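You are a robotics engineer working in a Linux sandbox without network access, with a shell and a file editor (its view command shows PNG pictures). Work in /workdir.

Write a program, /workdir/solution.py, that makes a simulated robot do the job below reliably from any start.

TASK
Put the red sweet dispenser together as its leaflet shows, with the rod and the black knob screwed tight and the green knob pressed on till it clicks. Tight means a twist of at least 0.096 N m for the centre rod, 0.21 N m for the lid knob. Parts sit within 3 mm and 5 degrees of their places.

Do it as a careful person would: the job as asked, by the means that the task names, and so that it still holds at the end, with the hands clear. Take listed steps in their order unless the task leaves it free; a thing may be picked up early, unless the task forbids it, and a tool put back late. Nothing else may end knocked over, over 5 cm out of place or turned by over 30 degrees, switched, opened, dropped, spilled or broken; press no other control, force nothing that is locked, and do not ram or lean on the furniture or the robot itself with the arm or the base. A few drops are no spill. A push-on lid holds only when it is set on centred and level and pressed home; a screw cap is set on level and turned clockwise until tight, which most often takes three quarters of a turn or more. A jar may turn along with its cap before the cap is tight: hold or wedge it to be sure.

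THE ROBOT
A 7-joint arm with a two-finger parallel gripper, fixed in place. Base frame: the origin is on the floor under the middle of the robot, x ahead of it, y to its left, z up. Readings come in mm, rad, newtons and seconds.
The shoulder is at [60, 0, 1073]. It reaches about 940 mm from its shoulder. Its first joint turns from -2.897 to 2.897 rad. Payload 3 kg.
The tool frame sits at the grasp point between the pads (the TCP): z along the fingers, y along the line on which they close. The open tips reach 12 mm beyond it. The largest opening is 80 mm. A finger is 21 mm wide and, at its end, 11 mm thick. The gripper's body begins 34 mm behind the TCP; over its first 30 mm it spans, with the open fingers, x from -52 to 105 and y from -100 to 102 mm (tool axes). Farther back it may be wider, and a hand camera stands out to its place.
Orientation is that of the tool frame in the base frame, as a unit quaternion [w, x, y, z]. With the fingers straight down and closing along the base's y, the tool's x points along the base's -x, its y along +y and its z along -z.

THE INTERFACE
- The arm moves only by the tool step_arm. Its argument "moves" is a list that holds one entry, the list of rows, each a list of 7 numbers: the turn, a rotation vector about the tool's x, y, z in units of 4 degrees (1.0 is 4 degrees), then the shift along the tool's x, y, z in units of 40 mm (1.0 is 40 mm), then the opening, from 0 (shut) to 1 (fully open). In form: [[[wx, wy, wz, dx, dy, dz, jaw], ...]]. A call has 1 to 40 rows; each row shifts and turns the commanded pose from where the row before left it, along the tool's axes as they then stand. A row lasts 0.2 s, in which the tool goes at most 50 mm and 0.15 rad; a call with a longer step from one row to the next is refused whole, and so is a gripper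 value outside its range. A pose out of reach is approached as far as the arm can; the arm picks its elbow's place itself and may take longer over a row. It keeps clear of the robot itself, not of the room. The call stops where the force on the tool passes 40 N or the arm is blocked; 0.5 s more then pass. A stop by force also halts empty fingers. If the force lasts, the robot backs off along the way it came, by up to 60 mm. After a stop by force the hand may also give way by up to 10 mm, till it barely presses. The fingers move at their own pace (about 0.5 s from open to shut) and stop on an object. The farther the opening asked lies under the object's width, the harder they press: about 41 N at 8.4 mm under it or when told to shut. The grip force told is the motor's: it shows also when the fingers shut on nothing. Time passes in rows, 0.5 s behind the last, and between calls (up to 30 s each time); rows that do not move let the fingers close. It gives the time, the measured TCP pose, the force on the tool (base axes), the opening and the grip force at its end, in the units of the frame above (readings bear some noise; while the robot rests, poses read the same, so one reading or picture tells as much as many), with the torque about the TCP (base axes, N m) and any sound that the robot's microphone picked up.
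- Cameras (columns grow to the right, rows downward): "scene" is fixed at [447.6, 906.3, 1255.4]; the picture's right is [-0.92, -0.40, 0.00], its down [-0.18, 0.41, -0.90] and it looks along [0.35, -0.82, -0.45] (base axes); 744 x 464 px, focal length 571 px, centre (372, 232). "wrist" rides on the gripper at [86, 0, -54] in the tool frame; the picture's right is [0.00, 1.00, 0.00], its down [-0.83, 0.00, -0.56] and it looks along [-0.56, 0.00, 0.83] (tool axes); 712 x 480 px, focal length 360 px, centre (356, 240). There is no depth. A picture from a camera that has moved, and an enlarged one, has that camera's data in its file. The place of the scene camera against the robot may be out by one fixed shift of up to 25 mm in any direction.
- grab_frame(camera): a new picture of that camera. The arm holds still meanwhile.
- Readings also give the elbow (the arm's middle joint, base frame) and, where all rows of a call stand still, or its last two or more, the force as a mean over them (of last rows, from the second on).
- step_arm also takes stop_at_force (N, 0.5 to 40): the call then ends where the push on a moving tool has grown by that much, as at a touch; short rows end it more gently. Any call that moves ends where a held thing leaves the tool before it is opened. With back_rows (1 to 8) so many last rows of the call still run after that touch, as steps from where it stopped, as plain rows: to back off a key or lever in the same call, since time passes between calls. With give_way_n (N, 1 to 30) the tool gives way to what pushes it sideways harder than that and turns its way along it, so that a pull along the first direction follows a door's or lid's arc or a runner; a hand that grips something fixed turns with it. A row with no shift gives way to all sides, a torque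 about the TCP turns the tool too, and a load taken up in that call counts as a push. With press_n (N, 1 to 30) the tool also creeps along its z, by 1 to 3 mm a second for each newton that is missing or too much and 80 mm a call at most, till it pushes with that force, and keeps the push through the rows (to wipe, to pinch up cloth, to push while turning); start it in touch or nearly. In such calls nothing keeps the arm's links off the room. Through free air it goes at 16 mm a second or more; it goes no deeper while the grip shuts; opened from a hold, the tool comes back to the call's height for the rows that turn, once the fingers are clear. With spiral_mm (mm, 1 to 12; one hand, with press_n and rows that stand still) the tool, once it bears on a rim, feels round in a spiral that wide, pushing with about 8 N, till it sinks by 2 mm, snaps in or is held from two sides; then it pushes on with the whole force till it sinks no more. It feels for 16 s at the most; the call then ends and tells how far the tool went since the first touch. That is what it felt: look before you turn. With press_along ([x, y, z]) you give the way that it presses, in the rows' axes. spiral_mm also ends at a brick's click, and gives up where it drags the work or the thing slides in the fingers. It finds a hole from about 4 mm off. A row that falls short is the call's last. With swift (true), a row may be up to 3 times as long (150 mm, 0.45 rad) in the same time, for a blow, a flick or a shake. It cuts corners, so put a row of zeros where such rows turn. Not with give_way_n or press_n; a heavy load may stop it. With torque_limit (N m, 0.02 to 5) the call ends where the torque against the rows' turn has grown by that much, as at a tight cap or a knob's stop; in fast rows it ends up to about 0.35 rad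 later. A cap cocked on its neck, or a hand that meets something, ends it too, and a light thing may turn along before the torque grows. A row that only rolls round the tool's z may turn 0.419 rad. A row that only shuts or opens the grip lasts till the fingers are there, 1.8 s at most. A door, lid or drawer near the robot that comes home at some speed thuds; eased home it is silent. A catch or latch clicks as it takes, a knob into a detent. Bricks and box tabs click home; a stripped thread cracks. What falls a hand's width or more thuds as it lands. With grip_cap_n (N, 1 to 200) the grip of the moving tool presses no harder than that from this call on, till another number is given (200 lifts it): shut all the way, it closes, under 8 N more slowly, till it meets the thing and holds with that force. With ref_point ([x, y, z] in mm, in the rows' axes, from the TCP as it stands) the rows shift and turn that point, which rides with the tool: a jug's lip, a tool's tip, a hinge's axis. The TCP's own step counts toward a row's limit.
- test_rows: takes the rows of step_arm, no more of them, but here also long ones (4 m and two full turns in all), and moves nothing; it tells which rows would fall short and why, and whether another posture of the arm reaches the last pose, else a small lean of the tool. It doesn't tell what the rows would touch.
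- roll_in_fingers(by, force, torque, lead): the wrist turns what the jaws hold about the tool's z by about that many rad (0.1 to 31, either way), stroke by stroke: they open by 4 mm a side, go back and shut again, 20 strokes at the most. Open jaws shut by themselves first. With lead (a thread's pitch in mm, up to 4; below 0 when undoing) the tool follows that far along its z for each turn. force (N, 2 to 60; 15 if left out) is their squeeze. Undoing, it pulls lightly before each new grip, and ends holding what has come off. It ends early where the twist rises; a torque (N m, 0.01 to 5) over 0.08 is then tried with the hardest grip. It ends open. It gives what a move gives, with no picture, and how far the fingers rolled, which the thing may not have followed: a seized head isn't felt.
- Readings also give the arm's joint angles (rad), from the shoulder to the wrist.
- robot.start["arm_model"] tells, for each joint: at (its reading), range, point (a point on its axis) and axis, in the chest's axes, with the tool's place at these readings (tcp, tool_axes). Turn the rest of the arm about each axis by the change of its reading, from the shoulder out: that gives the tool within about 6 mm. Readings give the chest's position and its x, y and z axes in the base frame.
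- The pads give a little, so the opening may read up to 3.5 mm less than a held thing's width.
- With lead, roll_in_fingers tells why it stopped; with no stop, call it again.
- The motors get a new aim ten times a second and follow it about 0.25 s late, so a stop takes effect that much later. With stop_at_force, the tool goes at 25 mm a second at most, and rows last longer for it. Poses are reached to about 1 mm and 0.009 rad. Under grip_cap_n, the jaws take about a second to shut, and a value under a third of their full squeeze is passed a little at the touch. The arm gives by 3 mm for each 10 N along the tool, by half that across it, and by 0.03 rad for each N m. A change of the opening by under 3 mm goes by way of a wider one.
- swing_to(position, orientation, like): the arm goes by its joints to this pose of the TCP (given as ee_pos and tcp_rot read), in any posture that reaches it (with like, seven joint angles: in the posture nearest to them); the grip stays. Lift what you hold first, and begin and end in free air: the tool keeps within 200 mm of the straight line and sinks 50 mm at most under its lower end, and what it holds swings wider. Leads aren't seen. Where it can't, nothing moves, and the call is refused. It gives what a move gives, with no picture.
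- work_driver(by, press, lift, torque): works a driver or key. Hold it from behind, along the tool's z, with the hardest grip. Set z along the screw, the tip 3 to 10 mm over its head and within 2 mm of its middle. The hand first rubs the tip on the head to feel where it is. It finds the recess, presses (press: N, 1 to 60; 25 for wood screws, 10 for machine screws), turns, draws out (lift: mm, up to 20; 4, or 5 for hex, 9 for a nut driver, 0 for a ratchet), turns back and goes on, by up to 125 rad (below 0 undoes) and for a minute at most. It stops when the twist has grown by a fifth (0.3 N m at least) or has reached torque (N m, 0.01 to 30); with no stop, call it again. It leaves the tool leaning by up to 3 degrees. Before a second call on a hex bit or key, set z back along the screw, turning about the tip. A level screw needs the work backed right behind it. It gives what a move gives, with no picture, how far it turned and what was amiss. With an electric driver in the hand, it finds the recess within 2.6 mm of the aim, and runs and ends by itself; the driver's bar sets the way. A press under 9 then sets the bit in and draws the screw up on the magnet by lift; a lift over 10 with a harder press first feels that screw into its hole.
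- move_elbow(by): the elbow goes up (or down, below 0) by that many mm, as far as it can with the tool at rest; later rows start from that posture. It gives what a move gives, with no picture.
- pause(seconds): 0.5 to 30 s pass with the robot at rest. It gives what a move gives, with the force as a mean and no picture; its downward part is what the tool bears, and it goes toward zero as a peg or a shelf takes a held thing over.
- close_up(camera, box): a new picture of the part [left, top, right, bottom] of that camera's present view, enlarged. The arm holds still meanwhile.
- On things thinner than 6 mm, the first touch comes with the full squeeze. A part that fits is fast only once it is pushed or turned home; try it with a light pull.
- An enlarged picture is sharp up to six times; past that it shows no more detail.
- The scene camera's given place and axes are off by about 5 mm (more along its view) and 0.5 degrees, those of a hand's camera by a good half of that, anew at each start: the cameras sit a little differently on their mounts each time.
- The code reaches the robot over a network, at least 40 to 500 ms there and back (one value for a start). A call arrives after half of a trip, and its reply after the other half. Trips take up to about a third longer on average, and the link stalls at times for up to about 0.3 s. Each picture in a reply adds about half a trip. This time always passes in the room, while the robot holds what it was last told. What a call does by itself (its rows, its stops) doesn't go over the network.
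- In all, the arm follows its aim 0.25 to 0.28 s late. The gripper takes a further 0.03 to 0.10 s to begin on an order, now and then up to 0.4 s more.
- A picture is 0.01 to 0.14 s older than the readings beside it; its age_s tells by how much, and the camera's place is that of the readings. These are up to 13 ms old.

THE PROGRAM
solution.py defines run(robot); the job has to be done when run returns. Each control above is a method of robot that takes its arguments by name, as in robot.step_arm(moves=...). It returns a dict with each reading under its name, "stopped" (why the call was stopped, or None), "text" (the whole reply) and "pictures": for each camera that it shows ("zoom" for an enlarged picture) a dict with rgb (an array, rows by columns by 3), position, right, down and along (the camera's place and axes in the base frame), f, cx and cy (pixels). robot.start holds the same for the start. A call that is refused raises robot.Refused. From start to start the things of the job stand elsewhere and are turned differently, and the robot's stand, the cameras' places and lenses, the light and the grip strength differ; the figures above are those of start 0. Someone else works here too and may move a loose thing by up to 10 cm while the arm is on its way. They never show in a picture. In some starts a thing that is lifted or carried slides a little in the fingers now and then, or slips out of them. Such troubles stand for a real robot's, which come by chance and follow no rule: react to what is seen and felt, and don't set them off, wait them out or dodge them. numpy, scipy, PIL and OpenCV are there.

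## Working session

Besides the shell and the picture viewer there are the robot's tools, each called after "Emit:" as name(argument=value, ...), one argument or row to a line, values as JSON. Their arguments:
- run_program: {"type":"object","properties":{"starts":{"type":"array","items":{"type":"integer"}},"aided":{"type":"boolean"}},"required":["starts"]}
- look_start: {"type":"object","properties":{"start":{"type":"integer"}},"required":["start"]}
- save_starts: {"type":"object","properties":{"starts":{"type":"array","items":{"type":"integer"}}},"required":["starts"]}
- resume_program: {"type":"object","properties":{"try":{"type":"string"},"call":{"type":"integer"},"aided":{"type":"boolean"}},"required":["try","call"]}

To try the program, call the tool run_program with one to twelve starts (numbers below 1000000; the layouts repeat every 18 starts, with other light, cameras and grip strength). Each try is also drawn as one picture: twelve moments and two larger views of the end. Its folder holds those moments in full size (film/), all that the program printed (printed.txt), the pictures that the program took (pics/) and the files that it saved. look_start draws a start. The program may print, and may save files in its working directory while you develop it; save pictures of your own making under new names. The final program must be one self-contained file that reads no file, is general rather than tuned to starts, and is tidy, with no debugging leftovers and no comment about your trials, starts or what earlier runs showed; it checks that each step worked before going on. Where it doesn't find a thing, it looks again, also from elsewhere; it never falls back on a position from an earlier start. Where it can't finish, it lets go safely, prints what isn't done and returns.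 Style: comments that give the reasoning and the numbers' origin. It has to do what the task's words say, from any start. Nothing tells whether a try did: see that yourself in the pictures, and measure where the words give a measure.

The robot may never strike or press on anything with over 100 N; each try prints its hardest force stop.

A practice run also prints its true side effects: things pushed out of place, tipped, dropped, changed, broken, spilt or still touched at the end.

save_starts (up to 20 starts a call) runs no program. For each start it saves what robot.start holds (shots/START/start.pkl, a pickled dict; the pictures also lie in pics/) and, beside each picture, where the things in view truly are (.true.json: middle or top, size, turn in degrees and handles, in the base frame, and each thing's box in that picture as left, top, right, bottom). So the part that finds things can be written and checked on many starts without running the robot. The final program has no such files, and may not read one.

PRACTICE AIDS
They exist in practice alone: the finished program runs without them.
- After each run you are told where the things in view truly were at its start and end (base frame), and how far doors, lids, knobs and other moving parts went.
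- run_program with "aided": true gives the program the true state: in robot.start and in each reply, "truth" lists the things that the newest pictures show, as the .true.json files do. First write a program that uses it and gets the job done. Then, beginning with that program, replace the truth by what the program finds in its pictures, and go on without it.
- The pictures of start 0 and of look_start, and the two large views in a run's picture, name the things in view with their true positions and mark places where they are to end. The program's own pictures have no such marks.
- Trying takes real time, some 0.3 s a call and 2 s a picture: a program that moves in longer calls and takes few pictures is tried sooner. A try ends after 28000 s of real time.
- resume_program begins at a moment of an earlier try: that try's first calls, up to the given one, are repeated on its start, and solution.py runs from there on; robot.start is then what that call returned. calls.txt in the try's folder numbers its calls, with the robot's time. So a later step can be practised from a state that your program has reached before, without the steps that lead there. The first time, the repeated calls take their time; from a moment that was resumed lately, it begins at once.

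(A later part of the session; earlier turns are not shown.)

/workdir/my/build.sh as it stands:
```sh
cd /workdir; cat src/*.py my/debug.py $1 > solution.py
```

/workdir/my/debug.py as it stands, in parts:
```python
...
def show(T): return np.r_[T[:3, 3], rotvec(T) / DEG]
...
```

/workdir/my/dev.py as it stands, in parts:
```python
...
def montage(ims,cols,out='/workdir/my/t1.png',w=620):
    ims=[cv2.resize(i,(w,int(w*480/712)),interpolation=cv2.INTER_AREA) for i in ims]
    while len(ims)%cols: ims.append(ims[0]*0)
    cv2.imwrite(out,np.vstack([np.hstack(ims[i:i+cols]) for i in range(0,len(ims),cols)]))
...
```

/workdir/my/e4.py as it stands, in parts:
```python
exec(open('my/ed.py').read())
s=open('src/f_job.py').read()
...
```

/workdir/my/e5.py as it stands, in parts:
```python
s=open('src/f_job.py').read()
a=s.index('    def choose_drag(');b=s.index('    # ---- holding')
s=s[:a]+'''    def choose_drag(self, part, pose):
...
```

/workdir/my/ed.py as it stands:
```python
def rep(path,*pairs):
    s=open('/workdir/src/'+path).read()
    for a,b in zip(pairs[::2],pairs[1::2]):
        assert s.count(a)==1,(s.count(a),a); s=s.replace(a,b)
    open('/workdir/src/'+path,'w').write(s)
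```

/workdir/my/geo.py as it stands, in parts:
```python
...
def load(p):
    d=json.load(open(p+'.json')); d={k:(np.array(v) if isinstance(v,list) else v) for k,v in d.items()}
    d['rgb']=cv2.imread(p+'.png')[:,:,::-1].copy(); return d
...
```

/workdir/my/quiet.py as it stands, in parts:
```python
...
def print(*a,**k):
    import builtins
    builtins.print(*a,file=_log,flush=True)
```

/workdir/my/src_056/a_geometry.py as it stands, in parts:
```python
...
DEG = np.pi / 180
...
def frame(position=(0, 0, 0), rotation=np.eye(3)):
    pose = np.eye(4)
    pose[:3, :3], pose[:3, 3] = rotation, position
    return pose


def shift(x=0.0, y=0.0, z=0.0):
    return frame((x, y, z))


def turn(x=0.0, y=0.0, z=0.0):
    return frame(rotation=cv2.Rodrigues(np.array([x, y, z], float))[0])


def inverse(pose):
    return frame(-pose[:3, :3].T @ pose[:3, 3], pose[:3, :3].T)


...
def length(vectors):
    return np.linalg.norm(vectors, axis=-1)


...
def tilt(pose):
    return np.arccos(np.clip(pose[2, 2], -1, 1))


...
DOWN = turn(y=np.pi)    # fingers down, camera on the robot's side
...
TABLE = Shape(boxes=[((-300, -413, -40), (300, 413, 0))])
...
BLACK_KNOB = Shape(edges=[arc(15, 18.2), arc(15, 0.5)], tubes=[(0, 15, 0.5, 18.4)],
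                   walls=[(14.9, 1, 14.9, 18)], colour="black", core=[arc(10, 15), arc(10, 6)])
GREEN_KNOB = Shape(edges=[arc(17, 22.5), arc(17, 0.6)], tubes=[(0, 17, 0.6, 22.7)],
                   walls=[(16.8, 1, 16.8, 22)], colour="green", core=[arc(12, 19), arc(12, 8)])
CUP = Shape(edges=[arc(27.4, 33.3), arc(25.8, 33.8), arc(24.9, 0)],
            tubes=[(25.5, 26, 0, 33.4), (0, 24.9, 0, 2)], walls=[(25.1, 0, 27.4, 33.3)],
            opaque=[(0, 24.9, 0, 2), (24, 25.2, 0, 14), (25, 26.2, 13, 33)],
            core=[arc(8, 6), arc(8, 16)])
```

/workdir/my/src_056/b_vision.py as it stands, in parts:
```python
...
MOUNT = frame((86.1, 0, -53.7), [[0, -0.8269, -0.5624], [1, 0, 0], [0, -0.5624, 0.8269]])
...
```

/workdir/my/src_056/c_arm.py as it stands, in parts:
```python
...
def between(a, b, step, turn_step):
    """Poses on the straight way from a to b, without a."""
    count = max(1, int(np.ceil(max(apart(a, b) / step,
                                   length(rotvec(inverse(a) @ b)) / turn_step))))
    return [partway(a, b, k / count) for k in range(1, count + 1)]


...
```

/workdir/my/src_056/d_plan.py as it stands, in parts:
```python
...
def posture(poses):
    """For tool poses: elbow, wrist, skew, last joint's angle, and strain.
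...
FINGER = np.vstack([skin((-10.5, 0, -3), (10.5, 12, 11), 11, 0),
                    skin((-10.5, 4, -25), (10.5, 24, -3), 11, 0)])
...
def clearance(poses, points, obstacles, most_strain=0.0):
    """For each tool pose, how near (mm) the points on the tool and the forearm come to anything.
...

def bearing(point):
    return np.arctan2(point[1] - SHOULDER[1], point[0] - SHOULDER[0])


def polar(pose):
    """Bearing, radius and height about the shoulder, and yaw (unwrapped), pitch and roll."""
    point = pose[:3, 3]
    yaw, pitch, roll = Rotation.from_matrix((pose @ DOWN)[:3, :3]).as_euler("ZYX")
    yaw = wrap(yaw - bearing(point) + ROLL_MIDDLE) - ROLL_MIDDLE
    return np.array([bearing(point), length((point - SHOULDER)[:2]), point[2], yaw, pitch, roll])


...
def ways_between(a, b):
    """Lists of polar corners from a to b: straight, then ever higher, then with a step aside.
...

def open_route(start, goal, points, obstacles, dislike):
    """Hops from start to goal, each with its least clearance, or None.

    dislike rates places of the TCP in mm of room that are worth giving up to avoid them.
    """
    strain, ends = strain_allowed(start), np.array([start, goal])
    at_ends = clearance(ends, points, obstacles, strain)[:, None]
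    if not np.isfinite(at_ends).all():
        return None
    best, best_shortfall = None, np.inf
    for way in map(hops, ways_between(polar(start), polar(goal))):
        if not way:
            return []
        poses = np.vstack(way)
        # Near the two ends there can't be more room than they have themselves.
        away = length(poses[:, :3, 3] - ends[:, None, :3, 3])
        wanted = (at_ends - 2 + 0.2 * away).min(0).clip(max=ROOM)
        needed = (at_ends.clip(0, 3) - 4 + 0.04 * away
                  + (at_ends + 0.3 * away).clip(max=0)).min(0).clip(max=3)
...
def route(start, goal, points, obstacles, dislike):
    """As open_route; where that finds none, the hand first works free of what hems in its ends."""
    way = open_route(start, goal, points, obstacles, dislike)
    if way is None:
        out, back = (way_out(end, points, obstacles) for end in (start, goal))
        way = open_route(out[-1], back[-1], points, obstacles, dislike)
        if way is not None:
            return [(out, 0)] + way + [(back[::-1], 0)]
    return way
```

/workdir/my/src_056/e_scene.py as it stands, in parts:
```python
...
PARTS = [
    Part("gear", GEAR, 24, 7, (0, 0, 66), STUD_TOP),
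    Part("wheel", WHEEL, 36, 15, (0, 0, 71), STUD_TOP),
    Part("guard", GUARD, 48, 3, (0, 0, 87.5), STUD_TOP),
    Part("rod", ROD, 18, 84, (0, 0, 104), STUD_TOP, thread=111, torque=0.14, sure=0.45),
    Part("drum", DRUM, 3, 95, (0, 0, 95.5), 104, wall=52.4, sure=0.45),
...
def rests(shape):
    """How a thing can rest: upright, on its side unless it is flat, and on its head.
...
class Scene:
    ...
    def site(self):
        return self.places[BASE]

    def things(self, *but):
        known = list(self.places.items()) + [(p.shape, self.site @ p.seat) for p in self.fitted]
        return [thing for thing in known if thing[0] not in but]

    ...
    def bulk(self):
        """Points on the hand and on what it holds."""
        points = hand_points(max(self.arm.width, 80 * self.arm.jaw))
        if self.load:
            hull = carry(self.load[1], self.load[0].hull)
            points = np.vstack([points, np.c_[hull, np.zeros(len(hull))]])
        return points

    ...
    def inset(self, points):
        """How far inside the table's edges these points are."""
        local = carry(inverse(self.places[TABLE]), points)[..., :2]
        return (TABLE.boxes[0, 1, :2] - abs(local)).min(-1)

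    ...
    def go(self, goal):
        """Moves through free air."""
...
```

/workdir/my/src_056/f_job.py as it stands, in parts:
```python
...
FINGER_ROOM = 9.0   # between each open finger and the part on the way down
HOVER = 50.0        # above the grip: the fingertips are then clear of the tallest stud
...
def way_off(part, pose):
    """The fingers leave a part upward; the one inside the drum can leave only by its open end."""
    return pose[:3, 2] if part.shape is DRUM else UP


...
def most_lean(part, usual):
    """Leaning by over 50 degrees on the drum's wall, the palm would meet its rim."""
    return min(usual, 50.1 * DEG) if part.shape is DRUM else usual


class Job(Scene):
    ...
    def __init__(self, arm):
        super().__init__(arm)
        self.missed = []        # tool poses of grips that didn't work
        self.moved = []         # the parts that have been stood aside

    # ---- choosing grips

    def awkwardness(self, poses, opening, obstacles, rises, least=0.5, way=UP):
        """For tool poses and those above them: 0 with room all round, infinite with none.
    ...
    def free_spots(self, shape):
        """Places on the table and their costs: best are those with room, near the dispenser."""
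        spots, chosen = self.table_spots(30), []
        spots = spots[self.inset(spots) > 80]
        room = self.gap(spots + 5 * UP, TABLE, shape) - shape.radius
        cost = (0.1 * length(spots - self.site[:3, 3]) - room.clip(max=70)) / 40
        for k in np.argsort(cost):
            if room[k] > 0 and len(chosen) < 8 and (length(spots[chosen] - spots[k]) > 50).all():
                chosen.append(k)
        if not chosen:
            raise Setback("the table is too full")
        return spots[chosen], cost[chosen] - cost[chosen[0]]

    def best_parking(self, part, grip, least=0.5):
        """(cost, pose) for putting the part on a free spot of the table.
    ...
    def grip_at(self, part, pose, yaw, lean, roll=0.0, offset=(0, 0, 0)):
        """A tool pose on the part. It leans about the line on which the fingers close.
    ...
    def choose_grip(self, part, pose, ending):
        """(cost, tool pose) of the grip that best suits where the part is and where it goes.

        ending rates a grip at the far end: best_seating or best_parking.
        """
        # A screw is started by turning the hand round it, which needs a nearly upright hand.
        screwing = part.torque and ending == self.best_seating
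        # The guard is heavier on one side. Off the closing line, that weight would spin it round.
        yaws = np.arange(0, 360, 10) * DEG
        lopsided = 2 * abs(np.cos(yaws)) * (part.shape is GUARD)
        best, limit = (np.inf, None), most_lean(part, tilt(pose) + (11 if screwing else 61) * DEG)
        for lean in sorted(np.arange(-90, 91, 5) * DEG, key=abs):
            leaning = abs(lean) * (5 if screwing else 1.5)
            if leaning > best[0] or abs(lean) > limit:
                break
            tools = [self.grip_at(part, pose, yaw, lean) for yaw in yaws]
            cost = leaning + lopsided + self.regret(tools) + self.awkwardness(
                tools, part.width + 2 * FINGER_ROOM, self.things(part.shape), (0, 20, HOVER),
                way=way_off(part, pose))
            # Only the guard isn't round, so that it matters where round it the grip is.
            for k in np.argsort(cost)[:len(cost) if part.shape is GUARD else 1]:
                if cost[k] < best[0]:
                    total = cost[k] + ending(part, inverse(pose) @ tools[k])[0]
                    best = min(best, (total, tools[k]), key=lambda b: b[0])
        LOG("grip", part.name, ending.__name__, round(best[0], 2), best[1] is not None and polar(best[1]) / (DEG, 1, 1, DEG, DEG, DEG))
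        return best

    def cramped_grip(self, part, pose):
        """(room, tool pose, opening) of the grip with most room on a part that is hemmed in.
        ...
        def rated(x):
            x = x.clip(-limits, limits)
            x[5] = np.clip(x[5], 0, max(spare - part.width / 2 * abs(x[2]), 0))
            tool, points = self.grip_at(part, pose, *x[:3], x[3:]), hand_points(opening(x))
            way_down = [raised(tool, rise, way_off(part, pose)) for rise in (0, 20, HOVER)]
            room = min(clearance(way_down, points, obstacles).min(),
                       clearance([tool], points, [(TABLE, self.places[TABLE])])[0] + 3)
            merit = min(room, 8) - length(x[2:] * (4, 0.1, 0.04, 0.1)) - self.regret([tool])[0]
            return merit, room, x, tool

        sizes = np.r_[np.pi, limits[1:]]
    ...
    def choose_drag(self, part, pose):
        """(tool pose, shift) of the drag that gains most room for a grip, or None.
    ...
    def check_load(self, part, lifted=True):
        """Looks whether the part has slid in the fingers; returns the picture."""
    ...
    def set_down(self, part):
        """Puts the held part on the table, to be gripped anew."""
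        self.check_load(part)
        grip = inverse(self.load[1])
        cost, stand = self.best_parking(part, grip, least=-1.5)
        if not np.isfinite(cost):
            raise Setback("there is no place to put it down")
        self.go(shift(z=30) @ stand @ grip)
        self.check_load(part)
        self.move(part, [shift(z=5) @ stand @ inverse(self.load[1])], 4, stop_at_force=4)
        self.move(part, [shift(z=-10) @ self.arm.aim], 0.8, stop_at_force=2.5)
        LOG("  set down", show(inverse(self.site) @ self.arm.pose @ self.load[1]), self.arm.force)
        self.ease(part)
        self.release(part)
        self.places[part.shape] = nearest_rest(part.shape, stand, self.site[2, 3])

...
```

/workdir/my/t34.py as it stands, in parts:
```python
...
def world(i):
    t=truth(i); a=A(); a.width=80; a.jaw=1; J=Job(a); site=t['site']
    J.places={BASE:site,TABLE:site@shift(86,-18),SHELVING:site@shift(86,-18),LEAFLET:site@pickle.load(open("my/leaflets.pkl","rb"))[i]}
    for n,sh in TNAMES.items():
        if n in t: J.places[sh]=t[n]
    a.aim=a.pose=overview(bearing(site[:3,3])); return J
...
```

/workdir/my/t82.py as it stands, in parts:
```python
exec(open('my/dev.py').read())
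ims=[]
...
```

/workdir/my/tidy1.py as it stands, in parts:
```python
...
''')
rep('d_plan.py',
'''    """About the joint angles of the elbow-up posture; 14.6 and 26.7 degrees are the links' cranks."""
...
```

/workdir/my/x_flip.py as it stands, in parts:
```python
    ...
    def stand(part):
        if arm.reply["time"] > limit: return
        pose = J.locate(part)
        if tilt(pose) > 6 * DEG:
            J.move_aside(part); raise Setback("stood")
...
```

View /workdir/runs/056_start159/pics/375_zoom.png

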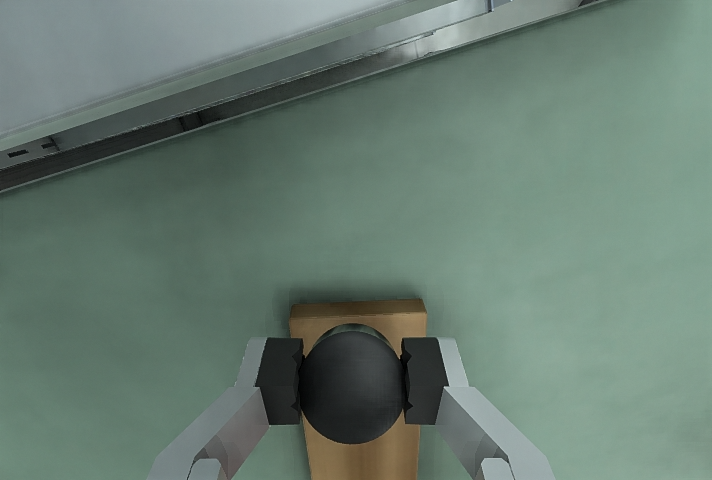

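```bash
cd /workdir; export OMP_NUM_THREADS=1 OPENBLAS_NUM_THREADS=1; cat > my/t60.py <<'EOF'
exec(open('my/t34.py').read().split("if __name__")[0]); import pickle
def toolof(p):
    d=json.load(open(p)); R=np.array([d['right'],d['down'],d['along']]).T
    u,_,v=np.linalg.svd(R); return frame(np.array(d['position']),u@v)@inverse(MOUNT)
def state():
    J=world(15); J.fitted=PARTS[:6]
    for p in PARTS[:6]: J.places.pop(p.shape,None)
    tool=toolof('runs/056_start159/pics/375_zoom.json')
    J.arm.aim=J.arm.pose=tool; J.arm.width=29; J.arm.jaw=0
    return J,tool
if __name__=='__main__':
    J,tool=state(); print('site',show(J.site)); print('tool',show(tool),polar(tool)/(DEG,1,1,DEG,DEG,DEG)); print([np.round(v,2) for v in posture(tool[None])])
    print({k:show(v) for k,v in zip(range(20),J.places.values())})
    part=PARTS[6]; J.places.pop(BLACK_KNOB,None)
    for tiltdeg in (-45,-30,-15,0,15,30,45):
        held=turn(y=tiltdeg*DEG)@shift(z=13)@turn(y=np.pi)
        held=turn(y=tiltdeg*DEG)@shift(z=13)@DOWN
        J.load=(BLACK_KNOB,held); grip=inverse(held)
        t0=time.time(); cost,stand=J.best_parking(part,grip,least=-1.5); goal=shift(z=30)@stand@grip
        t1=time.time(); w=route(tool,goal,J.bulk(),J.things(),J.exposure)
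        print(tiltdeg,round(tilt(tool@held)/DEG),round(cost,2),polar(goal)/(DEG,1,1,DEG,DEG,DEG),posture(goal[None])[4],clearance([tool,goal],J.bulk(),J.things(),1),w is not None,round(t1-t0,1),round(time.time()-t1,1))
EOF
python3 my/t60.py; grep -n "SHELVING" src/a_geometry.py src/b_vision.py; python3 - <<'EOF'
import json,glob
print(sorted(glob.glob('/workdir/shots/15/pics/*')))
EOF
```

```text
site [268.31 557.55 740.     0.     0.    45.  ]
tool [557.09 331.11 805.46 150.04 -88.42  10.06] [ 33.67 597.27 805.46  85.42   8.51   1.44]
[array([[ 257.43,  138.26, 1293.39]]), array([[ 485.28,  297.72, 1015.99]]), array([0.]), array([-1.28]), array([-1.29])]
{0: array([268.31, 557.55, 740.  ,   0.  ,   0.  ,  45.  ]), 1: array([341.85, 605.63, 740.  ,   0.  ,   0.  ,  45.  ]), 2: array([341.85, 605.63, 740.  ,   0.  ,   0.  ,  45.  ]), 3: array([373.64, 681.09, 745.06, -12.72,  28.23,  47.24]), 4: array([290., 303., 740.,   0.,   0., 147.]), 5: array([555., 336., 738.,   0.,   0.,  45.]), 6: array([ 465.,  495.,  752.,   -0.,   -0., -122.]), 7: array([503., 419., 740.,   0.,   0., -59.])}
-45 37 1.09 [ 83.51 639.04 785.33  36.49  33.     0.  ] [-2.77] [41.35 30.  ] True 0.2 7.3
-30 22 1.11 [ 85.8  576.5  785.33  34.2   18.     0.  ] [-2.05] [41.48 23.95] True 0.3 6.3
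-15 7 0.07 [ 85.84 577.15 782.5   34.16  15.     0.  ] [-1.87] [41.48 22.53] True 0.1 6.7
0 9 0.1 [ 84.1  699.33 782.5    5.9    0.     0.  ] [-1.69] [39.23 28.49] False 0.2 16.0
15 24 0.16 [ 88.93 635.74 782.5    1.07 -15.     0.  ] [-1.15] [37.23 29.16] True 0.1 7.1
30 39 1.21 [ 88.93 636.53 785.35   1.07 -18.     0.  ] [-1.15] [37.17 30.  ] True 0.2 7.2
45 54 2.27 [ 88.93 637.29 787.52   1.07 -21.     0.  ] [-1.14] [39.07 30.  ] True 0.2 7.3
src/a_geometry.py:247:SHELVING = Shape(boxes=[((-177, -900, 28), (320, -421, 65)), ((-179, -900, 28), (-167, -421, 143)),
['/workdir/shots/15/pics/000_scene.json', '/workdir/shots/15/pics/000_scene.png', '/workdir/shots/15/pics/000_scene.true.json', '/workdir/shots/15/pics/000_wrist.json', '/workdir/shots/15/pics/000_wrist.png', '/workdir/shots/15/pics/000_wrist.true.json']
```

```bash
cd /workdir; export OMP_NUM_THREADS=1 OPENBLAS_NUM_THREADS=1; nproc; diff -r src my/src_056 && echo src_same
cat > my/e60.py <<'EOF'
exec(open('my/ed.py').read())
rep('d_plan.py',
'''def open_route(start, goal, points, obstacles, dislike):
    """Hops from start to goal, each with its least clearance, or None.
''',
'''def detours(a, b):
    """Ways round a tall thing: a step aside and up at both ends, and drawn in between them.

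    They are drawn by chance, so that a second search doesn't repeat the first.
    """
    for _ in range(150):
        ends = [p + np.r_[np.random.uniform((-0.3, -60, 0), (0.3, 30, 120)), 0, 0, 0] for p in (a, b)]
        radius, rise = np.random.uniform((380, 0), (600, 150))
        ins = [np.r_[p[0], min(p[1], radius), p[2] + rise, p[3:]] for p in ends]
        yield [a, ends[0], *ins, ends[1], b]


def open_route(start, goal, points, obstacles, dislike, ways=ways_between):
    """Hops from start to goal, each with its least clearance, or None.
''',
'map(hops, ways_between(polar(start), polar(goal)))','map(hops, ways(polar(start), polar(goal)))',
'''        way = open_route(out[-1], back[-1], points, obstacles, dislike)
        if way is not None:
            return [(out, 0)] + way + [(back[::-1], 0)]
''','''        for ways in (ways_between, detours):
            way = open_route(out[-1], back[-1], points, obstacles, dislike, ways)
            if way is not None:
                return [(out, 0)] + way + [(back[::-1], 0)]
''')
rep('d_plan.py','''        ends = [p + np.r_[np.random.uniform((-0.3, -60, 0), (0.3, 30, 120)), 0, 0, 0] for p in (a, b)]
''','''        ends = [p + np.r_[np.random.uniform((-0.3, -60, 0), (0.3, 30, 120)), 0, 0, 0]
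                for p in (a, b)]
''')
rep('f_job.py',
'''        self.moved = []         # the parts that have been stood aside
''','''        self.moved = []         # the parts that have been stood aside
        self.unreached = []     # places on the table that a part couldn't be carried to
''',
'''        cost = (0.1 * length(spots - self.site[:3, 3]) - room.clip(max=70)) / 40
''','''        cost = (0.1 * length(spots - self.site[:3, 3]) - room.clip(max=70)) / 40
        cost += sum(3.0 * (length(spots - place) < 120) for place in self.unreached)
''',
'''        self.go(shift(z=30) @ stand @ grip)
        self.check_load(part)
''','''        self.unreached.append(stand[:3, 3])     # until the hand is there
        self.go(shift(z=30) @ stand @ grip)
        self.unreached.pop()
        self.check_load(part)
''')
EOF
python3 my/e60.py; cat > my/t61.py <<'EOF'
exec(open('my/t60.py').read().split("if __name__=='__main__':\n    J,tool")[0])
J,tool=state(); part=PARTS[6]; J.places.pop(BLACK_KNOB,None)
held=shift(z=13)@DOWN; J.load=(BLACK_KNOB,held); grip=inverse(held)
for k in range(3):
    cost,stand=J.best_parking(part,grip,least=-1.5); goal=shift(z=30)@stand@grip
    t1=time.time(); w=route(tool,goal,J.bulk(),J.things(),J.exposure)
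    print(round(cost,2),polar(goal)/(DEG,1,1,DEG,DEG,DEG),w is not None,round(time.time()-t1,1))
    for poses,room in w or []: print('    ',polar(poses[-1])/(DEG,1,1,DEG,DEG,DEG),round(room,1),round(float(J.inset(poses[-1][:3,3]))))
    J.unreached.append(stand[:3,3])
EOF
python3 my/t61.py
```

```text
1
src_same
0.1 [ 84.1  699.33 782.5    5.9    0.     0.  ] True 32.3
     [ 33.67 597.27 805.46  85.42   8.51   1.44] 0 67
     [ 42.92 612.77 846.07  85.42   8.51   1.44] 39.2 162
     [ 42.92 583.1  909.74  85.42   8.51   1.44] 77.8 163
     [ 42.92 553.44 973.4   85.42   8.51   1.44] 74.1 164
     [ 64.66 553.44 993.76  45.66   4.26   0.72] 30.0 194
     [  86.39  553.44 1014.12    5.9    -0.      0.  ] 23.1 88
     [ 86.39 613.17 950.46   5.9   -0.     0.  ] 37.5 132
     [ 86.39 672.9  886.79   5.9   -0.     0.  ] 23.8 177
     [ 84.1  699.33 782.5    5.9   -0.     0.  ] 28.5 201
     [ 84.1  699.33 782.5    5.9    0.     0.  ] 0 201
0.15 [ 85.84 577.15 782.5  -85.84   0.     0.  ] True 8.0
     [ 33.67 548.64 880.46  85.42   8.51   1.44] 39.2 76
     [ 33.67 500.   955.46  85.42   8.51   1.44] 17.2 86
     [ 59.75 500.   955.46  -0.21   4.26   0.72] 17.2 156
     [ 85.84 500.   955.46 -85.84  -0.    -0.  ] 14.1 51
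     [ 85.84 538.58 868.98 -85.84  -0.    -0.  ] 56.6 80
     [ 85.84 577.15 782.5  -85.84  -0.    -0.  ] 30.0 109
0.03 [ 44.47 479.07 782.5  -14.47   0.     0.  ] True 0.1
     [ 39.07 538.17 793.98  35.47   4.26   0.72] 30.8 128
     [ 44.47 479.07 782.5  -14.47  -0.     0.  ] 30.0 152
```

```bash
cd /workdir; cat runs/056_start165/printed.txt; ls runs/056_start165/film; ls runs/056_start165/pics | grep png | tail -70 | tr '\n' ' '; echo; tail -150 runs/056_start165/calls.txt | awk '{printf "%s:%s ",$1,substr($4,1,4)}'
```

```text
Setback with the green knob: the held thing left the tool; the commanded pose is now the measured one.
Setback with the green knob: the fingers didn't shut on it.
Setback with the green knob: the fingers didn't shut on it.
Setback with the green knob: the fingers didn't shut on it.
Setback with the green knob: the fingers didn't shut on it.
Setback with the green knob: it can't be gripped as its seat needs.
Setback with the green knob: it can't be gripped as its seat needs.
The dispenser is put together.
00_0s.png
01_45s.png
02_96s.png
03_140s.png
04_177s.png
05_280s.png
06_398s.png
07_579s.png
08_785s.png
09_1094s.png
10_1280s.png
11_1423s.png
259_zoom.png 263_zoom.png 270_zoom.png 287_wrist.png 292_wrist.png 294_zoom.png 297_zoom.png 301_zoom.png 309_wrist.png 313_zoom.png 318_zoom.png 321_wrist.png 326_zoom.png 331_zoom.png 337_wrist.png 339_wrist.png 342_wrist.png 345_wrist.png 353_zoom.png 355_zoom.png 358_wrist.png 362_zoom.png 367_zoom.png 372_wrist.png 374_wrist.png 376_wrist.png 379_wrist.png 382_wrist.png 385_wrist.png 388_wrist.png 391_zoom.png 393_zoom.png 397_zoom.png 405_wrist.png 408_zoom.png 410_zoom.png 413_zoom.png 422_wrist.png 425_zoom.png 427_zoom.png 431_zoom.png 439_wrist.png 442_zoom.png 444_zoom.png 448_zoom.png 456_wrist.png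 459_zoom.png 462_zoom.png 466_zoom.png 468_zoom.png 478_zoom.png 487_wrist.png 490_zoom.png 492_zoom.png 497_zoom.png 502_zoom.png 504_zoom.png 508_zoom.png 517_wrist.png 520_zoom.png 522_zoom.png 526_zoom.png 533_zoom.png 545_wrist.png 548_wrist.png 550_zoom.png 553_zoom.png 557_zoom.png 562_zoom.png 573_wrist.png 
377:grab 378:swin 379:swin 380:clos 381:swin 382:clos 383:swin 384:swin 385:clos 386:step 387:step 388:step 389:step 390:step 391:step 392:swin 393:grab 394:swin 395:swin 396:clos 397:swin 398:clos 399:swin 400:swin 401:clos 402:step 403:step 404:step 405:step 406:step 407:swin 408:swin 409:grab 410:swin 411:swin 412:clos 413:swin 414:swin 415:clos 416:step 417:step 418:step 419:clos 420:step 421:clos 422:swin 423:swin 424:swin 425:swin 426:swin 427:swin 428:swin 429:swin 430:clos 431:step 432:step 433:step 434:step 435:step 436:step 437:swin 438:swin 439:grab 440:swin 441:swin 442:clos 443:swin 444:clos 445:swin 446:swin 447:swin 448:step 449:clos 450:step 451:step 452:step 453:clos 454:step 455:clos 456:step 457:swin 458:swin 459:clos 460:step 461:step 462:step 463:step 464:step 465:step 466:swin 467:swin 468:grab 469:swin 470:swin 471:clos 472:swin 473:clos 474:step 475:step 476:step 477:clos 478:step 479:step 480:swin 481:swin 482:swin 483:swin 484:clos 485:step 486:step 487:step 488:step 489:step 490:step 491:step 492:step 493:step 494:step 495:grab 496:swin 497:swin 498:grab 499:swin 500:clos 501:swin 502:swin 503:clos 504:step 505:step 506:step 507:clos 508:step 509:swin 510:swin 511:step 512:clos 513:step 514:step 515:step 516:step 517:step 518:step 519:step 520:step 521:step 522:step 523:grab 524:swin 525:swin 526:swin 
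```

```bash
cd /workdir; export OMP_NUM_THREADS=1 OPENBLAS_NUM_THREADS=1; python3 - <<'EOF'
exec(open('my/dev.py').read())
names='385_wrist 391_zoom 393_zoom 397_zoom 408_zoom 410_zoom 413_zoom 427_zoom 431_zoom 448_zoom 466_zoom 468_zoom'.split()
ims=[]
for n in names:
    im=cv2.imread('runs/056_start165/pics/%s.png'%n); cv2.putText(im,n,(10,40),0,1.2,(0,255,255),2); ims.append(im)
montage(ims,4,w=400)
EOF
```

```text
(no output)
```

View /workdir/my/t1.png

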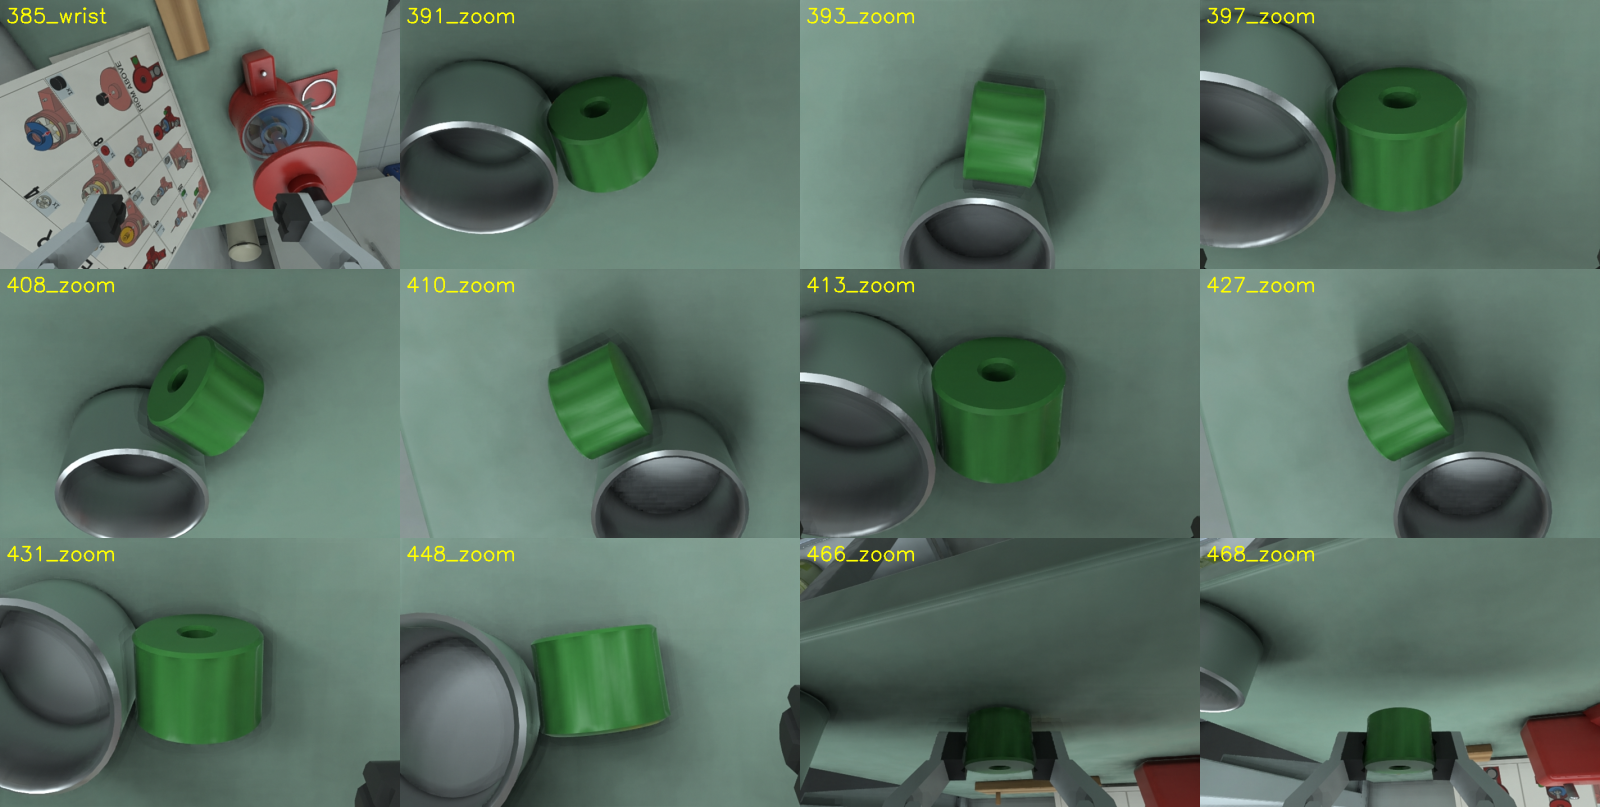

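```bash
cd /workdir; export OMP_NUM_THREADS=1 OPENBLAS_NUM_THREADS=1; grep -n "^CUP" -A3 src/a_geometry.py
cat > my/t62.py <<'EOF'
exec(open('my/t34.py').read().split("if __name__")[0]); import pickle
def sweep(part,opening):
    pad=FINGER[FINGER[:,1]==0]
    return np.vstack([pad+(0,s*y,0,0) for y in np.arange(part.width/2+1,opening/2) for s in (1,-1)])
def cases():
    for lying in (1,0):
        for a in (0,70,140,210):
            J=world(3); J.fitted=PARTS[:7]
            for p in PARTS[:7]: J.places.pop(p.shape,None)
            cup=J.places[CUP]
            at=shift(*cup[:3,3])@turn(z=a*DEG)@shift(44.3,0,0)
            J.places[GREEN_KNOB]=at@turn(z=90*DEG)@rests(GREEN_KNOB)[1] if lying else at
            yield J,lying,a
part=PARTS[7]
for J,lying,a in cases():
    pose=J.places[GREEN_KNOB]; t0=time.time()
    c,tool=J.choose_grip(part,pose,J.best_parking if lying else J.best_seating)
    s='%d %d choose %.1f'%(lying,a,c)
    if tool is not None: s+=' sweep %.1f'%clearance([tool],sweep(part,part.width+18),J.things(GREEN_KNOB,TABLE),9)[0]
    if lying:
        room,tool,op=J.cramped_grip(part,pose)
        s+=' | cramped %.1f sweep %.1f'%(room,clearance([tool],sweep(part,op),J.things(GREEN_KNOB,TABLE),9)[0])
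        if room<2: d=J.choose_drag(part,pose); s+=' drag %s'%(d and d[1])
    print(s,round(time.time()-t0,1),flush=True)
EOF
python3 my/t62.py
```

```text
284:CUP = Shape(edges=[arc(27.4, 33.3), arc(25.8, 33.8), arc(24.9, 0)],
285-            tubes=[(25.5, 26, 0, 33.4), (0, 24.9, 0, 2)], walls=[(25.1, 0, 27.4, 33.3)],
286-            opaque=[(0, 24.9, 0, 2), (24, 25.2, 0, 14), (25, 26.2, 13, 33)],
287-            core=[arc(8, 6), arc(8, 16)])
1 0 choose 6.6 sweep -0.2 | cramped 8.1 sweep 1.1 18.9
1 70 choose 6.9 sweep -0.2 | cramped 7.4 sweep -0.0 17.5
1 140 choose 6.8 sweep -0.2 | cramped 7.6 sweep -0.0 18.3
1 210 choose 13.0 sweep -0.2 | cramped 7.6 sweep -0.1 13.1
0 0 choose 1.8 sweep 8.4 2.7
0 70 choose 1.8 sweep 12.0 2.6
0 140 choose 2.5 sweep 4.9 2.7
0 210 choose 3.8 sweep -0.2 2.1
```

```bash
cd /workdir; export OMP_NUM_THREADS=1 OPENBLAS_NUM_THREADS=1
cat > my/e61.py <<'EOF'
exec(open('my/ed.py').read())
rep('d_plan.py',
'''def bearing(point):
''','''def pinches(poses, width, opening, obstacles):
    """For each tool pose, whether the pads would catch something while they close to this width.

    A finger has room inside the cup, for one, but its wall would then come between.
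    """
    pad = FINGER[FINGER[:, 1] == 0]
    swept = [pad + (0, side * y, 0, 0) for y in np.arange(width / 2 + 1, opening / 2)
             for side in (1, -1)]
    return clearance(poses, np.vstack(swept), obstacles, np.inf) < 0.4


def bearing(point):
''')
rep('f_job.py',
'''        best, limit = (np.inf, None), most_lean(part, tilt(pose) + (11 if screwing else 61) * DEG)
''','''        best, limit = (np.inf, None), most_lean(part, tilt(pose) + (11 if screwing else 61) * DEG)
        opening = part.width + 2 * FINGER_ROOM
''',
'''                tools, part.width + 2 * FINGER_ROOM, self.things(part.shape), (0, 20, HOVER),
                way=way_off(part, pose))
''','''                tools, opening, self.things(part.shape), (0, 20, HOVER), way=way_off(part, pose))
            cost[pinches(tools, part.width, opening, self.things(part.shape, TABLE))] = np.inf
''',
'''                       clearance([tool], points, [(TABLE, self.places[TABLE])])[0] + 3)
''','''                       clearance([tool], points, [(TABLE, self.places[TABLE])])[0] + 3)
            if room > 0 and pinches([tool], part.width, opening(x), obstacles)[0]:
                room = 0.0
''')
EOF
python3 my/e61.py; python3 my/t62.py
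cat > my/t63.py <<'EOF'
exec(open('my/t34.py').read().split("if __name__")[0]); import pickle
_p=pinches; hits=[]
for i in range(18):
    J=world(i); out=[]
    for k,p in enumerate(PARTS):
        if p.shape in J.places:
            pose=J.places[p.shape]; o=p.width+18
            tools=np.array([J.grip_at(p,pose,y*DEG,l*DEG) for y in range(0,360,10) for l in (0,-20,20)])
            c=J.awkwardness(tools,o,J.things(p.shape),(0,),way=way_off(p,pose)); ok=np.isfinite(c)
            n=(pinches(tools,p.width,o,J.things(p.shape,TABLE))&ok).sum()
            if n: out.append('%s %d/%d'%(p.name,n,ok.sum()))
            J.places.pop(p.shape)
        # the same part in its own seat
        pose=J.site@p.seat; o=p.width+18
        tools=np.array([J.grip_at(p,pose,y*DEG,l*DEG) for y in range(0,360,10) for l in (0,-20,20)])
        ok=np.isfinite(J.awkwardness(tools,o,J.things(p.shape),(0,),way=way_off(p,pose)))
        n=(pinches(tools,p.width,o,J.things(p.shape,TABLE))&ok).sum()
        if n: out.append('seat %s %d/%d'%(p.name,n,ok.sum()))
        J.fitted.append(p)
    print(i,out,flush=True)
EOF
python3 my/t63.py
```

```text
1 0 choose inf | cramped 7.8 sweep 1.3 20.7
1 70 choose inf | cramped 7.1 sweep 1.2 22.1
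1 140 choose inf | cramped 5.0 sweep 1.1 21.2
1 210 choose inf | cramped 7.2 sweep 1.3 17.2
0 0 choose 1.8 sweep 8.4 3.7
0 70 choose 1.8 sweep 12.0 3.3
0 140 choose 2.5 sweep 4.9 3.1
0 210 choose inf 2.5
0 []
1 []
2 []
3 []
4 []
5 []
6 []
7 []
8 []
9 []
10 []
11 []
12 []
13 []
14 []
15 ['seat cup 1/3']
16 ['black knob 4/17']
17 []
```

```bash
cd /workdir; export OMP_NUM_THREADS=1 OPENBLAS_NUM_THREADS=1; sh my/build.sh; python3 -c "import solution"; rm -f log.txt snaps.pkl
```

```text
(no output)
```

Emit:
run_program(
  starts=[159,165,166],
  aided=true,
)

```text
start 159: the program ran to its end; ended at 1140 s after 423 calls; force stops 0; side effects: none; picture: runs/057_start159/film.png
truly, at the start (base frame, mm): drive gear middle [405.0, 225.0, 750.0], turned 107.0 degrees; portion wheel middle [-15.0, 694.0, 753.0], turned -39.0 degrees; guard plate middle [118.0, 607.0, 747.0], turned 112.0 degrees; dispenser drum middle [88.0, 808.0, 795.0], turned 154.0 degrees; dispenser lid middle [206.0, 715.0, 752.0], turned -51.0 degrees; catch cup middle [290.0, 303.0, 757.0], turned 57.0 degrees; centre rod middle [533.0, 369.0, 816.0], turned -59.0 degrees; lid knob middle [555.0, 336.0, 756.0], turned -45.0 degrees; turning knob middle [465.0, 495.0, 764.0], turned 148.0 degrees; peg board middle [503.0, 419.0, 754.0], turned -59.0 degrees; dispenser base middle [257.0, 513.0, 795.0], turned -45.0 degrees; dispenser leaflet middle [436.0, 753.0, 873.0], turned -42.0 degrees
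truly, at the end (base frame, mm): drive gear middle [267.0, 557.0, 816.0], turned 143.0 degrees; portion wheel middle [267.0, 557.0, 824.0], turned -9.0 degrees; guard plate middle [259.0, 550.0, 835.0], turned -45.0 degrees; dispenser drum middle [268.0, 557.0, 891.0], turned 120.0 degrees; dispenser lid middle [268.0, 557.0, 952.0], turned -154.0 degrees; catch cup middle [189.0, 479.0, 765.0], turned 61.0 degrees; centre rod middle [267.0, 557.0, 908.0], turned 71.0 degrees; lid knob middle [267.0, 557.0, 974.0], turned 161.0 degrees; turning knob middle [334.0, 491.0, 812.0], turned 172.0 degrees; dispenser base middle [257.0, 513.0, 795.0], turned -45.0 degrees; peg board middle [502.0, 418.0, 754.0], turned -60.0 degrees
Setback with the black knob: it can't be gripped as its seat needs.
Setback with the cup: it isn't where it was.
The dispenser is put together.

start 165: the program ran to its end; ended at 838 s after 313 calls; force stops 0; side effects: none; picture: runs/057_start165/film.png
truly, at the start (base frame, mm): drive gear middle [314.0, -445.0, 750.0], turned 68.0 degrees; portion wheel middle [625.0, -34.0, 753.0], turned 7.0 degrees; guard plate middle [540.0, -131.0, 747.0], turned 138.0 degrees; dispenser drum middle [834.0, -241.0, 795.0], turned -126.0 degrees; dispenser lid middle [641.0, -220.0, 752.0], turned -46.0 degrees; catch cup middle [217.0, -507.0, 757.0], turned 70.0 degrees; centre rod middle [396.0, -644.0, 816.0], turned -134.0 degrees; lid knob middle [304.0, -576.0, 750.0], turned -160.0 degrees; turning knob middle [325.0, -704.0, 752.0], turned -88.0 degrees; dispenser base middle [477.0, -363.0, 795.0], turned -135.0 degrees; peg board middle [436.0, -602.0, 754.0], turned -134.0 degrees; dispenser leaflet middle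 [707.0, -549.0, 873.0], turned -136.0 degrees
truly, at the end (base frame, mm): drive gear middle [522.0, -373.0, 816.0], turned 79.0 degrees; portion wheel middle [522.0, -374.0, 824.0], turned -23.0 degrees; guard plate middle [513.0, -366.0, 835.0], turned -135.0 degrees; dispenser drum middle [522.0, -374.0, 891.0], turned -170.0 degrees; dispenser lid middle [522.0, -374.0, 952.0], turned -66.0 degrees; catch cup middle [443.0, -296.0, 765.0], turned 105.0 degrees; centre rod middle [522.0, -373.0, 908.0], turned -14.0 degrees; lid knob middle [522.0, -373.0, 974.0], turned 26.0 degrees; turning knob middle [455.0, -440.0, 812.0], turned 67.0 degrees; dispenser base middle [477.0, -363.0, 795.0], turned -135.0 degrees
Setback with the wheel: it slipped out of the fingers.
The dispenser is put together.

start 166: the program ran to its end; ended at 871 s after 360 calls; force stops 0; side effects: none; picture: runs/057_start166/film.png
truly, at the start (base frame, mm): drive gear middle [626.0, 84.0, 750.0], turned 20.0 degrees; portion wheel middle [280.0, 399.0, 753.0], turned 20.0 degrees; guard plate middle [387.0, 285.0, 747.0], turned -132.0 degrees; dispenser drum middle [374.0, 528.0, 795.0], turned -85.0 degrees; dispenser lid middle [477.0, 399.0, 752.0], turned 137.0 degrees; catch cup middle [705.0, -64.0, 757.0], turned -91.0 degrees; centre rod middle [781.0, 114.0, 816.0], turned -48.0 degrees; lid knob middle [537.0, 47.0, 750.0], turned 122.0 degrees; turning knob middle [867.0, 31.0, 752.0], turned -17.0 degrees; dispenser base middle [504.0, 194.0, 795.0], turned -45.0 degrees
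truly, at the end (base frame, mm): drive gear middle [515.0, 240.0, 816.0], turned -55.0 degrees; portion wheel middle [515.0, 241.0, 824.0], turned -18.0 degrees; guard plate middle [507.0, 232.0, 835.0], turned -46.0 degrees; dispenser drum middle [516.0, 240.0, 891.0], turned -107.0 degrees; dispenser lid middle [515.0, 240.0, 952.0], turned 94.0 degrees; catch cup middle [437.0, 162.0, 765.0], turned -17.0 degrees; centre rod middle [515.0, 240.0, 908.0], turned 62.0 degrees; lid knob middle [515.0, 240.0, 974.0], turned -119.0 degrees; turning knob middle [581.0, 173.0, 812.0], turned 167.0 degrees; dispenser base middle [504.0, 195.0, 795.0], turned -46.0 degrees; dispenser leaflet middle [715.0, 411.0, 873.0], turned -45.0 degrees
Setback with the black knob: the fingers met something.
The dispenser is put together.
```

```bash
cd /workdir; grep -n "black knob" -A14 runs/057_start166/log.txt | sed -n 1,200p | cut -c1-230 | grep -v "^--" | grep -n -B14 -A12 " met " ; echo ======; grep -n "black" runs/057_start159/log.txt | cut -c1-260
```

```text
24-68-  joints differ [ 0.49  0.04  0.    2.32 -0.    0.79 -3.27] [0.316, 0.042, 0.168, 2.313, -0.012, 0.789, -3.259]
25-69-  in hand [0.75 0.82 0.8  0.82 0.82 0.69] [-0.  0. -0.  0.  0.  0.] true[-0.6  0.9 -0.3] 
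26-70-  site 0.92 0.92 [ 0.32  0.39 -0.15]
27-71-  centred [  0.35   0.05 113.9 ]
28-72-  centred [  0.28   0.12 113.9 ]
29-73-  centred [ -0.57  -0.87 112.6 ]
30-74-  lowered [  0.21  -0.23 110.9 ] [ 0.4  3.3 -0.8] True
31-115:  likeliest black knob [(0.93, [-120.0, -152.0, 0.0], 0), (0.92, [-120.0, -152.0, 0.0], 0), (0.2, [-57.0, -51.0, 0.0], 0)]
32-116-  hole (0.9529863216963302, 0, 1) 1.1888957
33-117:inspect black knob 0.94 0.93 [-119.73 -151.79    0.  ] 0 true[-0.2 -0.6 -0.2]
34-118:grip black knob best_seating 0.66 [  5.69 479.52 755.19  24.31  -0.     0.  ]
35-119-  sway 17 17 [-0.1   0.05  0.02  2.54  0.5   0.56 -1.82] [ 0.1   0.33  0.    2.46  0.    0.35 -0.42]
36-120-last look 0.93 [-0.04 -0.23  0.  ] true[-0.1 -0.3 -0.2]
37-121-    [220 step_arm] stopped in row 10: the arm was blocked (forearm on something outside); the commanded pose is now the measured one ['the forearm leant on something, up to 56 N', 'hardest press of base, trunk or arm so far: 4
38:122-  met [  1.76  -5.31 -35.45   0.16  -1.03   0.09] [-0.7 -0.1 -0.9]
39:123:SETBACK black knob the fingers met something 48.4 [-123.   -156.6    50.45] 530.5
40-124-  joints differ [ 0.06  0.01  0.    2.54  0.    0.59 -0.65] [0.241, 0.016, -0.178, 2.541, 0.003, 0.585, -0.649]
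41-125:  likeliest black knob [(0.93, [-120.0, -152.0, 0.0], 0), (0.93, [-120.0, -152.0, 0.0], 0), (0.27, [-43.0, -77.0, 0.0], 0)]
42-126-  hole (0.9542857042999942, 1, 1) 1.2417058
43-127:inspect black knob 0.93 0.92 [-119.8  -152.22    0.  ] 0 true[-0.4 -0.2 -0.2]
44-128:grip black knob best_seating 0.7 [  5.65 479.74 755.19  54.35  -0.     0.  ]
45-129-last look 0.93 [-0.36 -0.56  0.  ] true[-0.   0.4 -0.2]
46-130-gripped 28.2 41.6 [-0.04  0.17  0.01] [-0.11 -0.35 -0.41 -0.2  -0.11  0.1 ]
47-131-  in hand [0.94 0.94 0.94] [-0. -0. -0.  0.  0.  0.] true[ 0.1 -0.9  0.3] 
48-132-  in hand [0.84 0.84 0.84 0.84 0.84 0.84] [-0. -0. -0.  0.  0.  0.] true[-1.1  0.9  0.7] 
49-133-  site 0.84 0.86 [ 0.22  0.27 -0.69]
50-134-  centred [ -0.51  -0.74 235.52]
51-135-  centred [  0.27   0.18 234.62]
======
9:  likeliest black knob [(0.64, [-74.0, 283.0, 0.0], 0), (0.6, [-83.0, 142.0, 0.0], 0), (0.58, [46.0, -359.0, 0.0], 0)]
117:  likeliest black knob [(0.27, [-11.0, 377.0, 15.0], 90)]
118:inspect black knob 0.0 0.29 [ -1.03 387.34   8.09] 43 true[ 566.7 -499.5    0.5] tilt 32
119:  likeliest black knob []
120:inspect black knob 0.0 0.31 [  2.   373.68  20.46] 49 true[ 555.5 -492.3  -11.1] tilt 32
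122:  likeliest black knob [(0.12, [-106.0, 381.0, 15.0], 90), (0.11, [63.0, 389.0, 0.0], 0), (-0.09, [-27.0, 382.0, 15.0], 90)]
123:inspect black knob 0.0 0.23 [-116.18  379.35   15.  ] 90 true[ 645.  -414.2    0.8] tilt 32
124:  likeliest black knob []
125:inspect black knob 0.15 0.0 [-106.55  393.23   15.  ] 90 true[ 648.5 -430.2    0.8] tilt 32
129:  likeliest black knob [(0.68, [46.0, -360.0, 0.0], 0), (0.64, [46.0, -360.0, 18.0], 180), (0.62, [46.0, -357.0, 12.0], 0)]
130:  likeliest black knob [(0.81, [39.0, -353.0, 15.0], 90), (0.75, [25.0, -351.0, 27.0], 90), (0.66, [40.0, -356.0, 27.0], 90)]
132:inspect black knob 0.61 0.9 [  47.33 -354.71    7.69] 32 true[ 0.1  0.4 -0.3] tilt 32
133:grip black knob best_parking 1.35 [ 33.66 596.33 764.    84.94   8.     1.48]
141:SETBACK black knob it can't be gripped as its seat needs 80.0 [-39.84 150.56  69.6 ] 868.0
142:  likeliest black knob [(0.97, [-40.0, 150.0, 0.0], 0), (0.97, [-40.0, 150.0, 0.0], 0), (0.93, [-39.0, 150.0, 0.0], 0)]
144:inspect black knob 0.98 0.93 [-40.46 149.36   0.  ] 0 true[ 0.3  0.5 -0.2]
145:grip black knob best_seating 1.12 [ 83.46 637.68 755.15 -83.46  -0.     0.  ]
162:seated black knob 0.97 [ 0.28  0.43 -0.39 -0.17 -0.27  0.  ] true[ 0.3 -0.   0.2] 1018.9
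```

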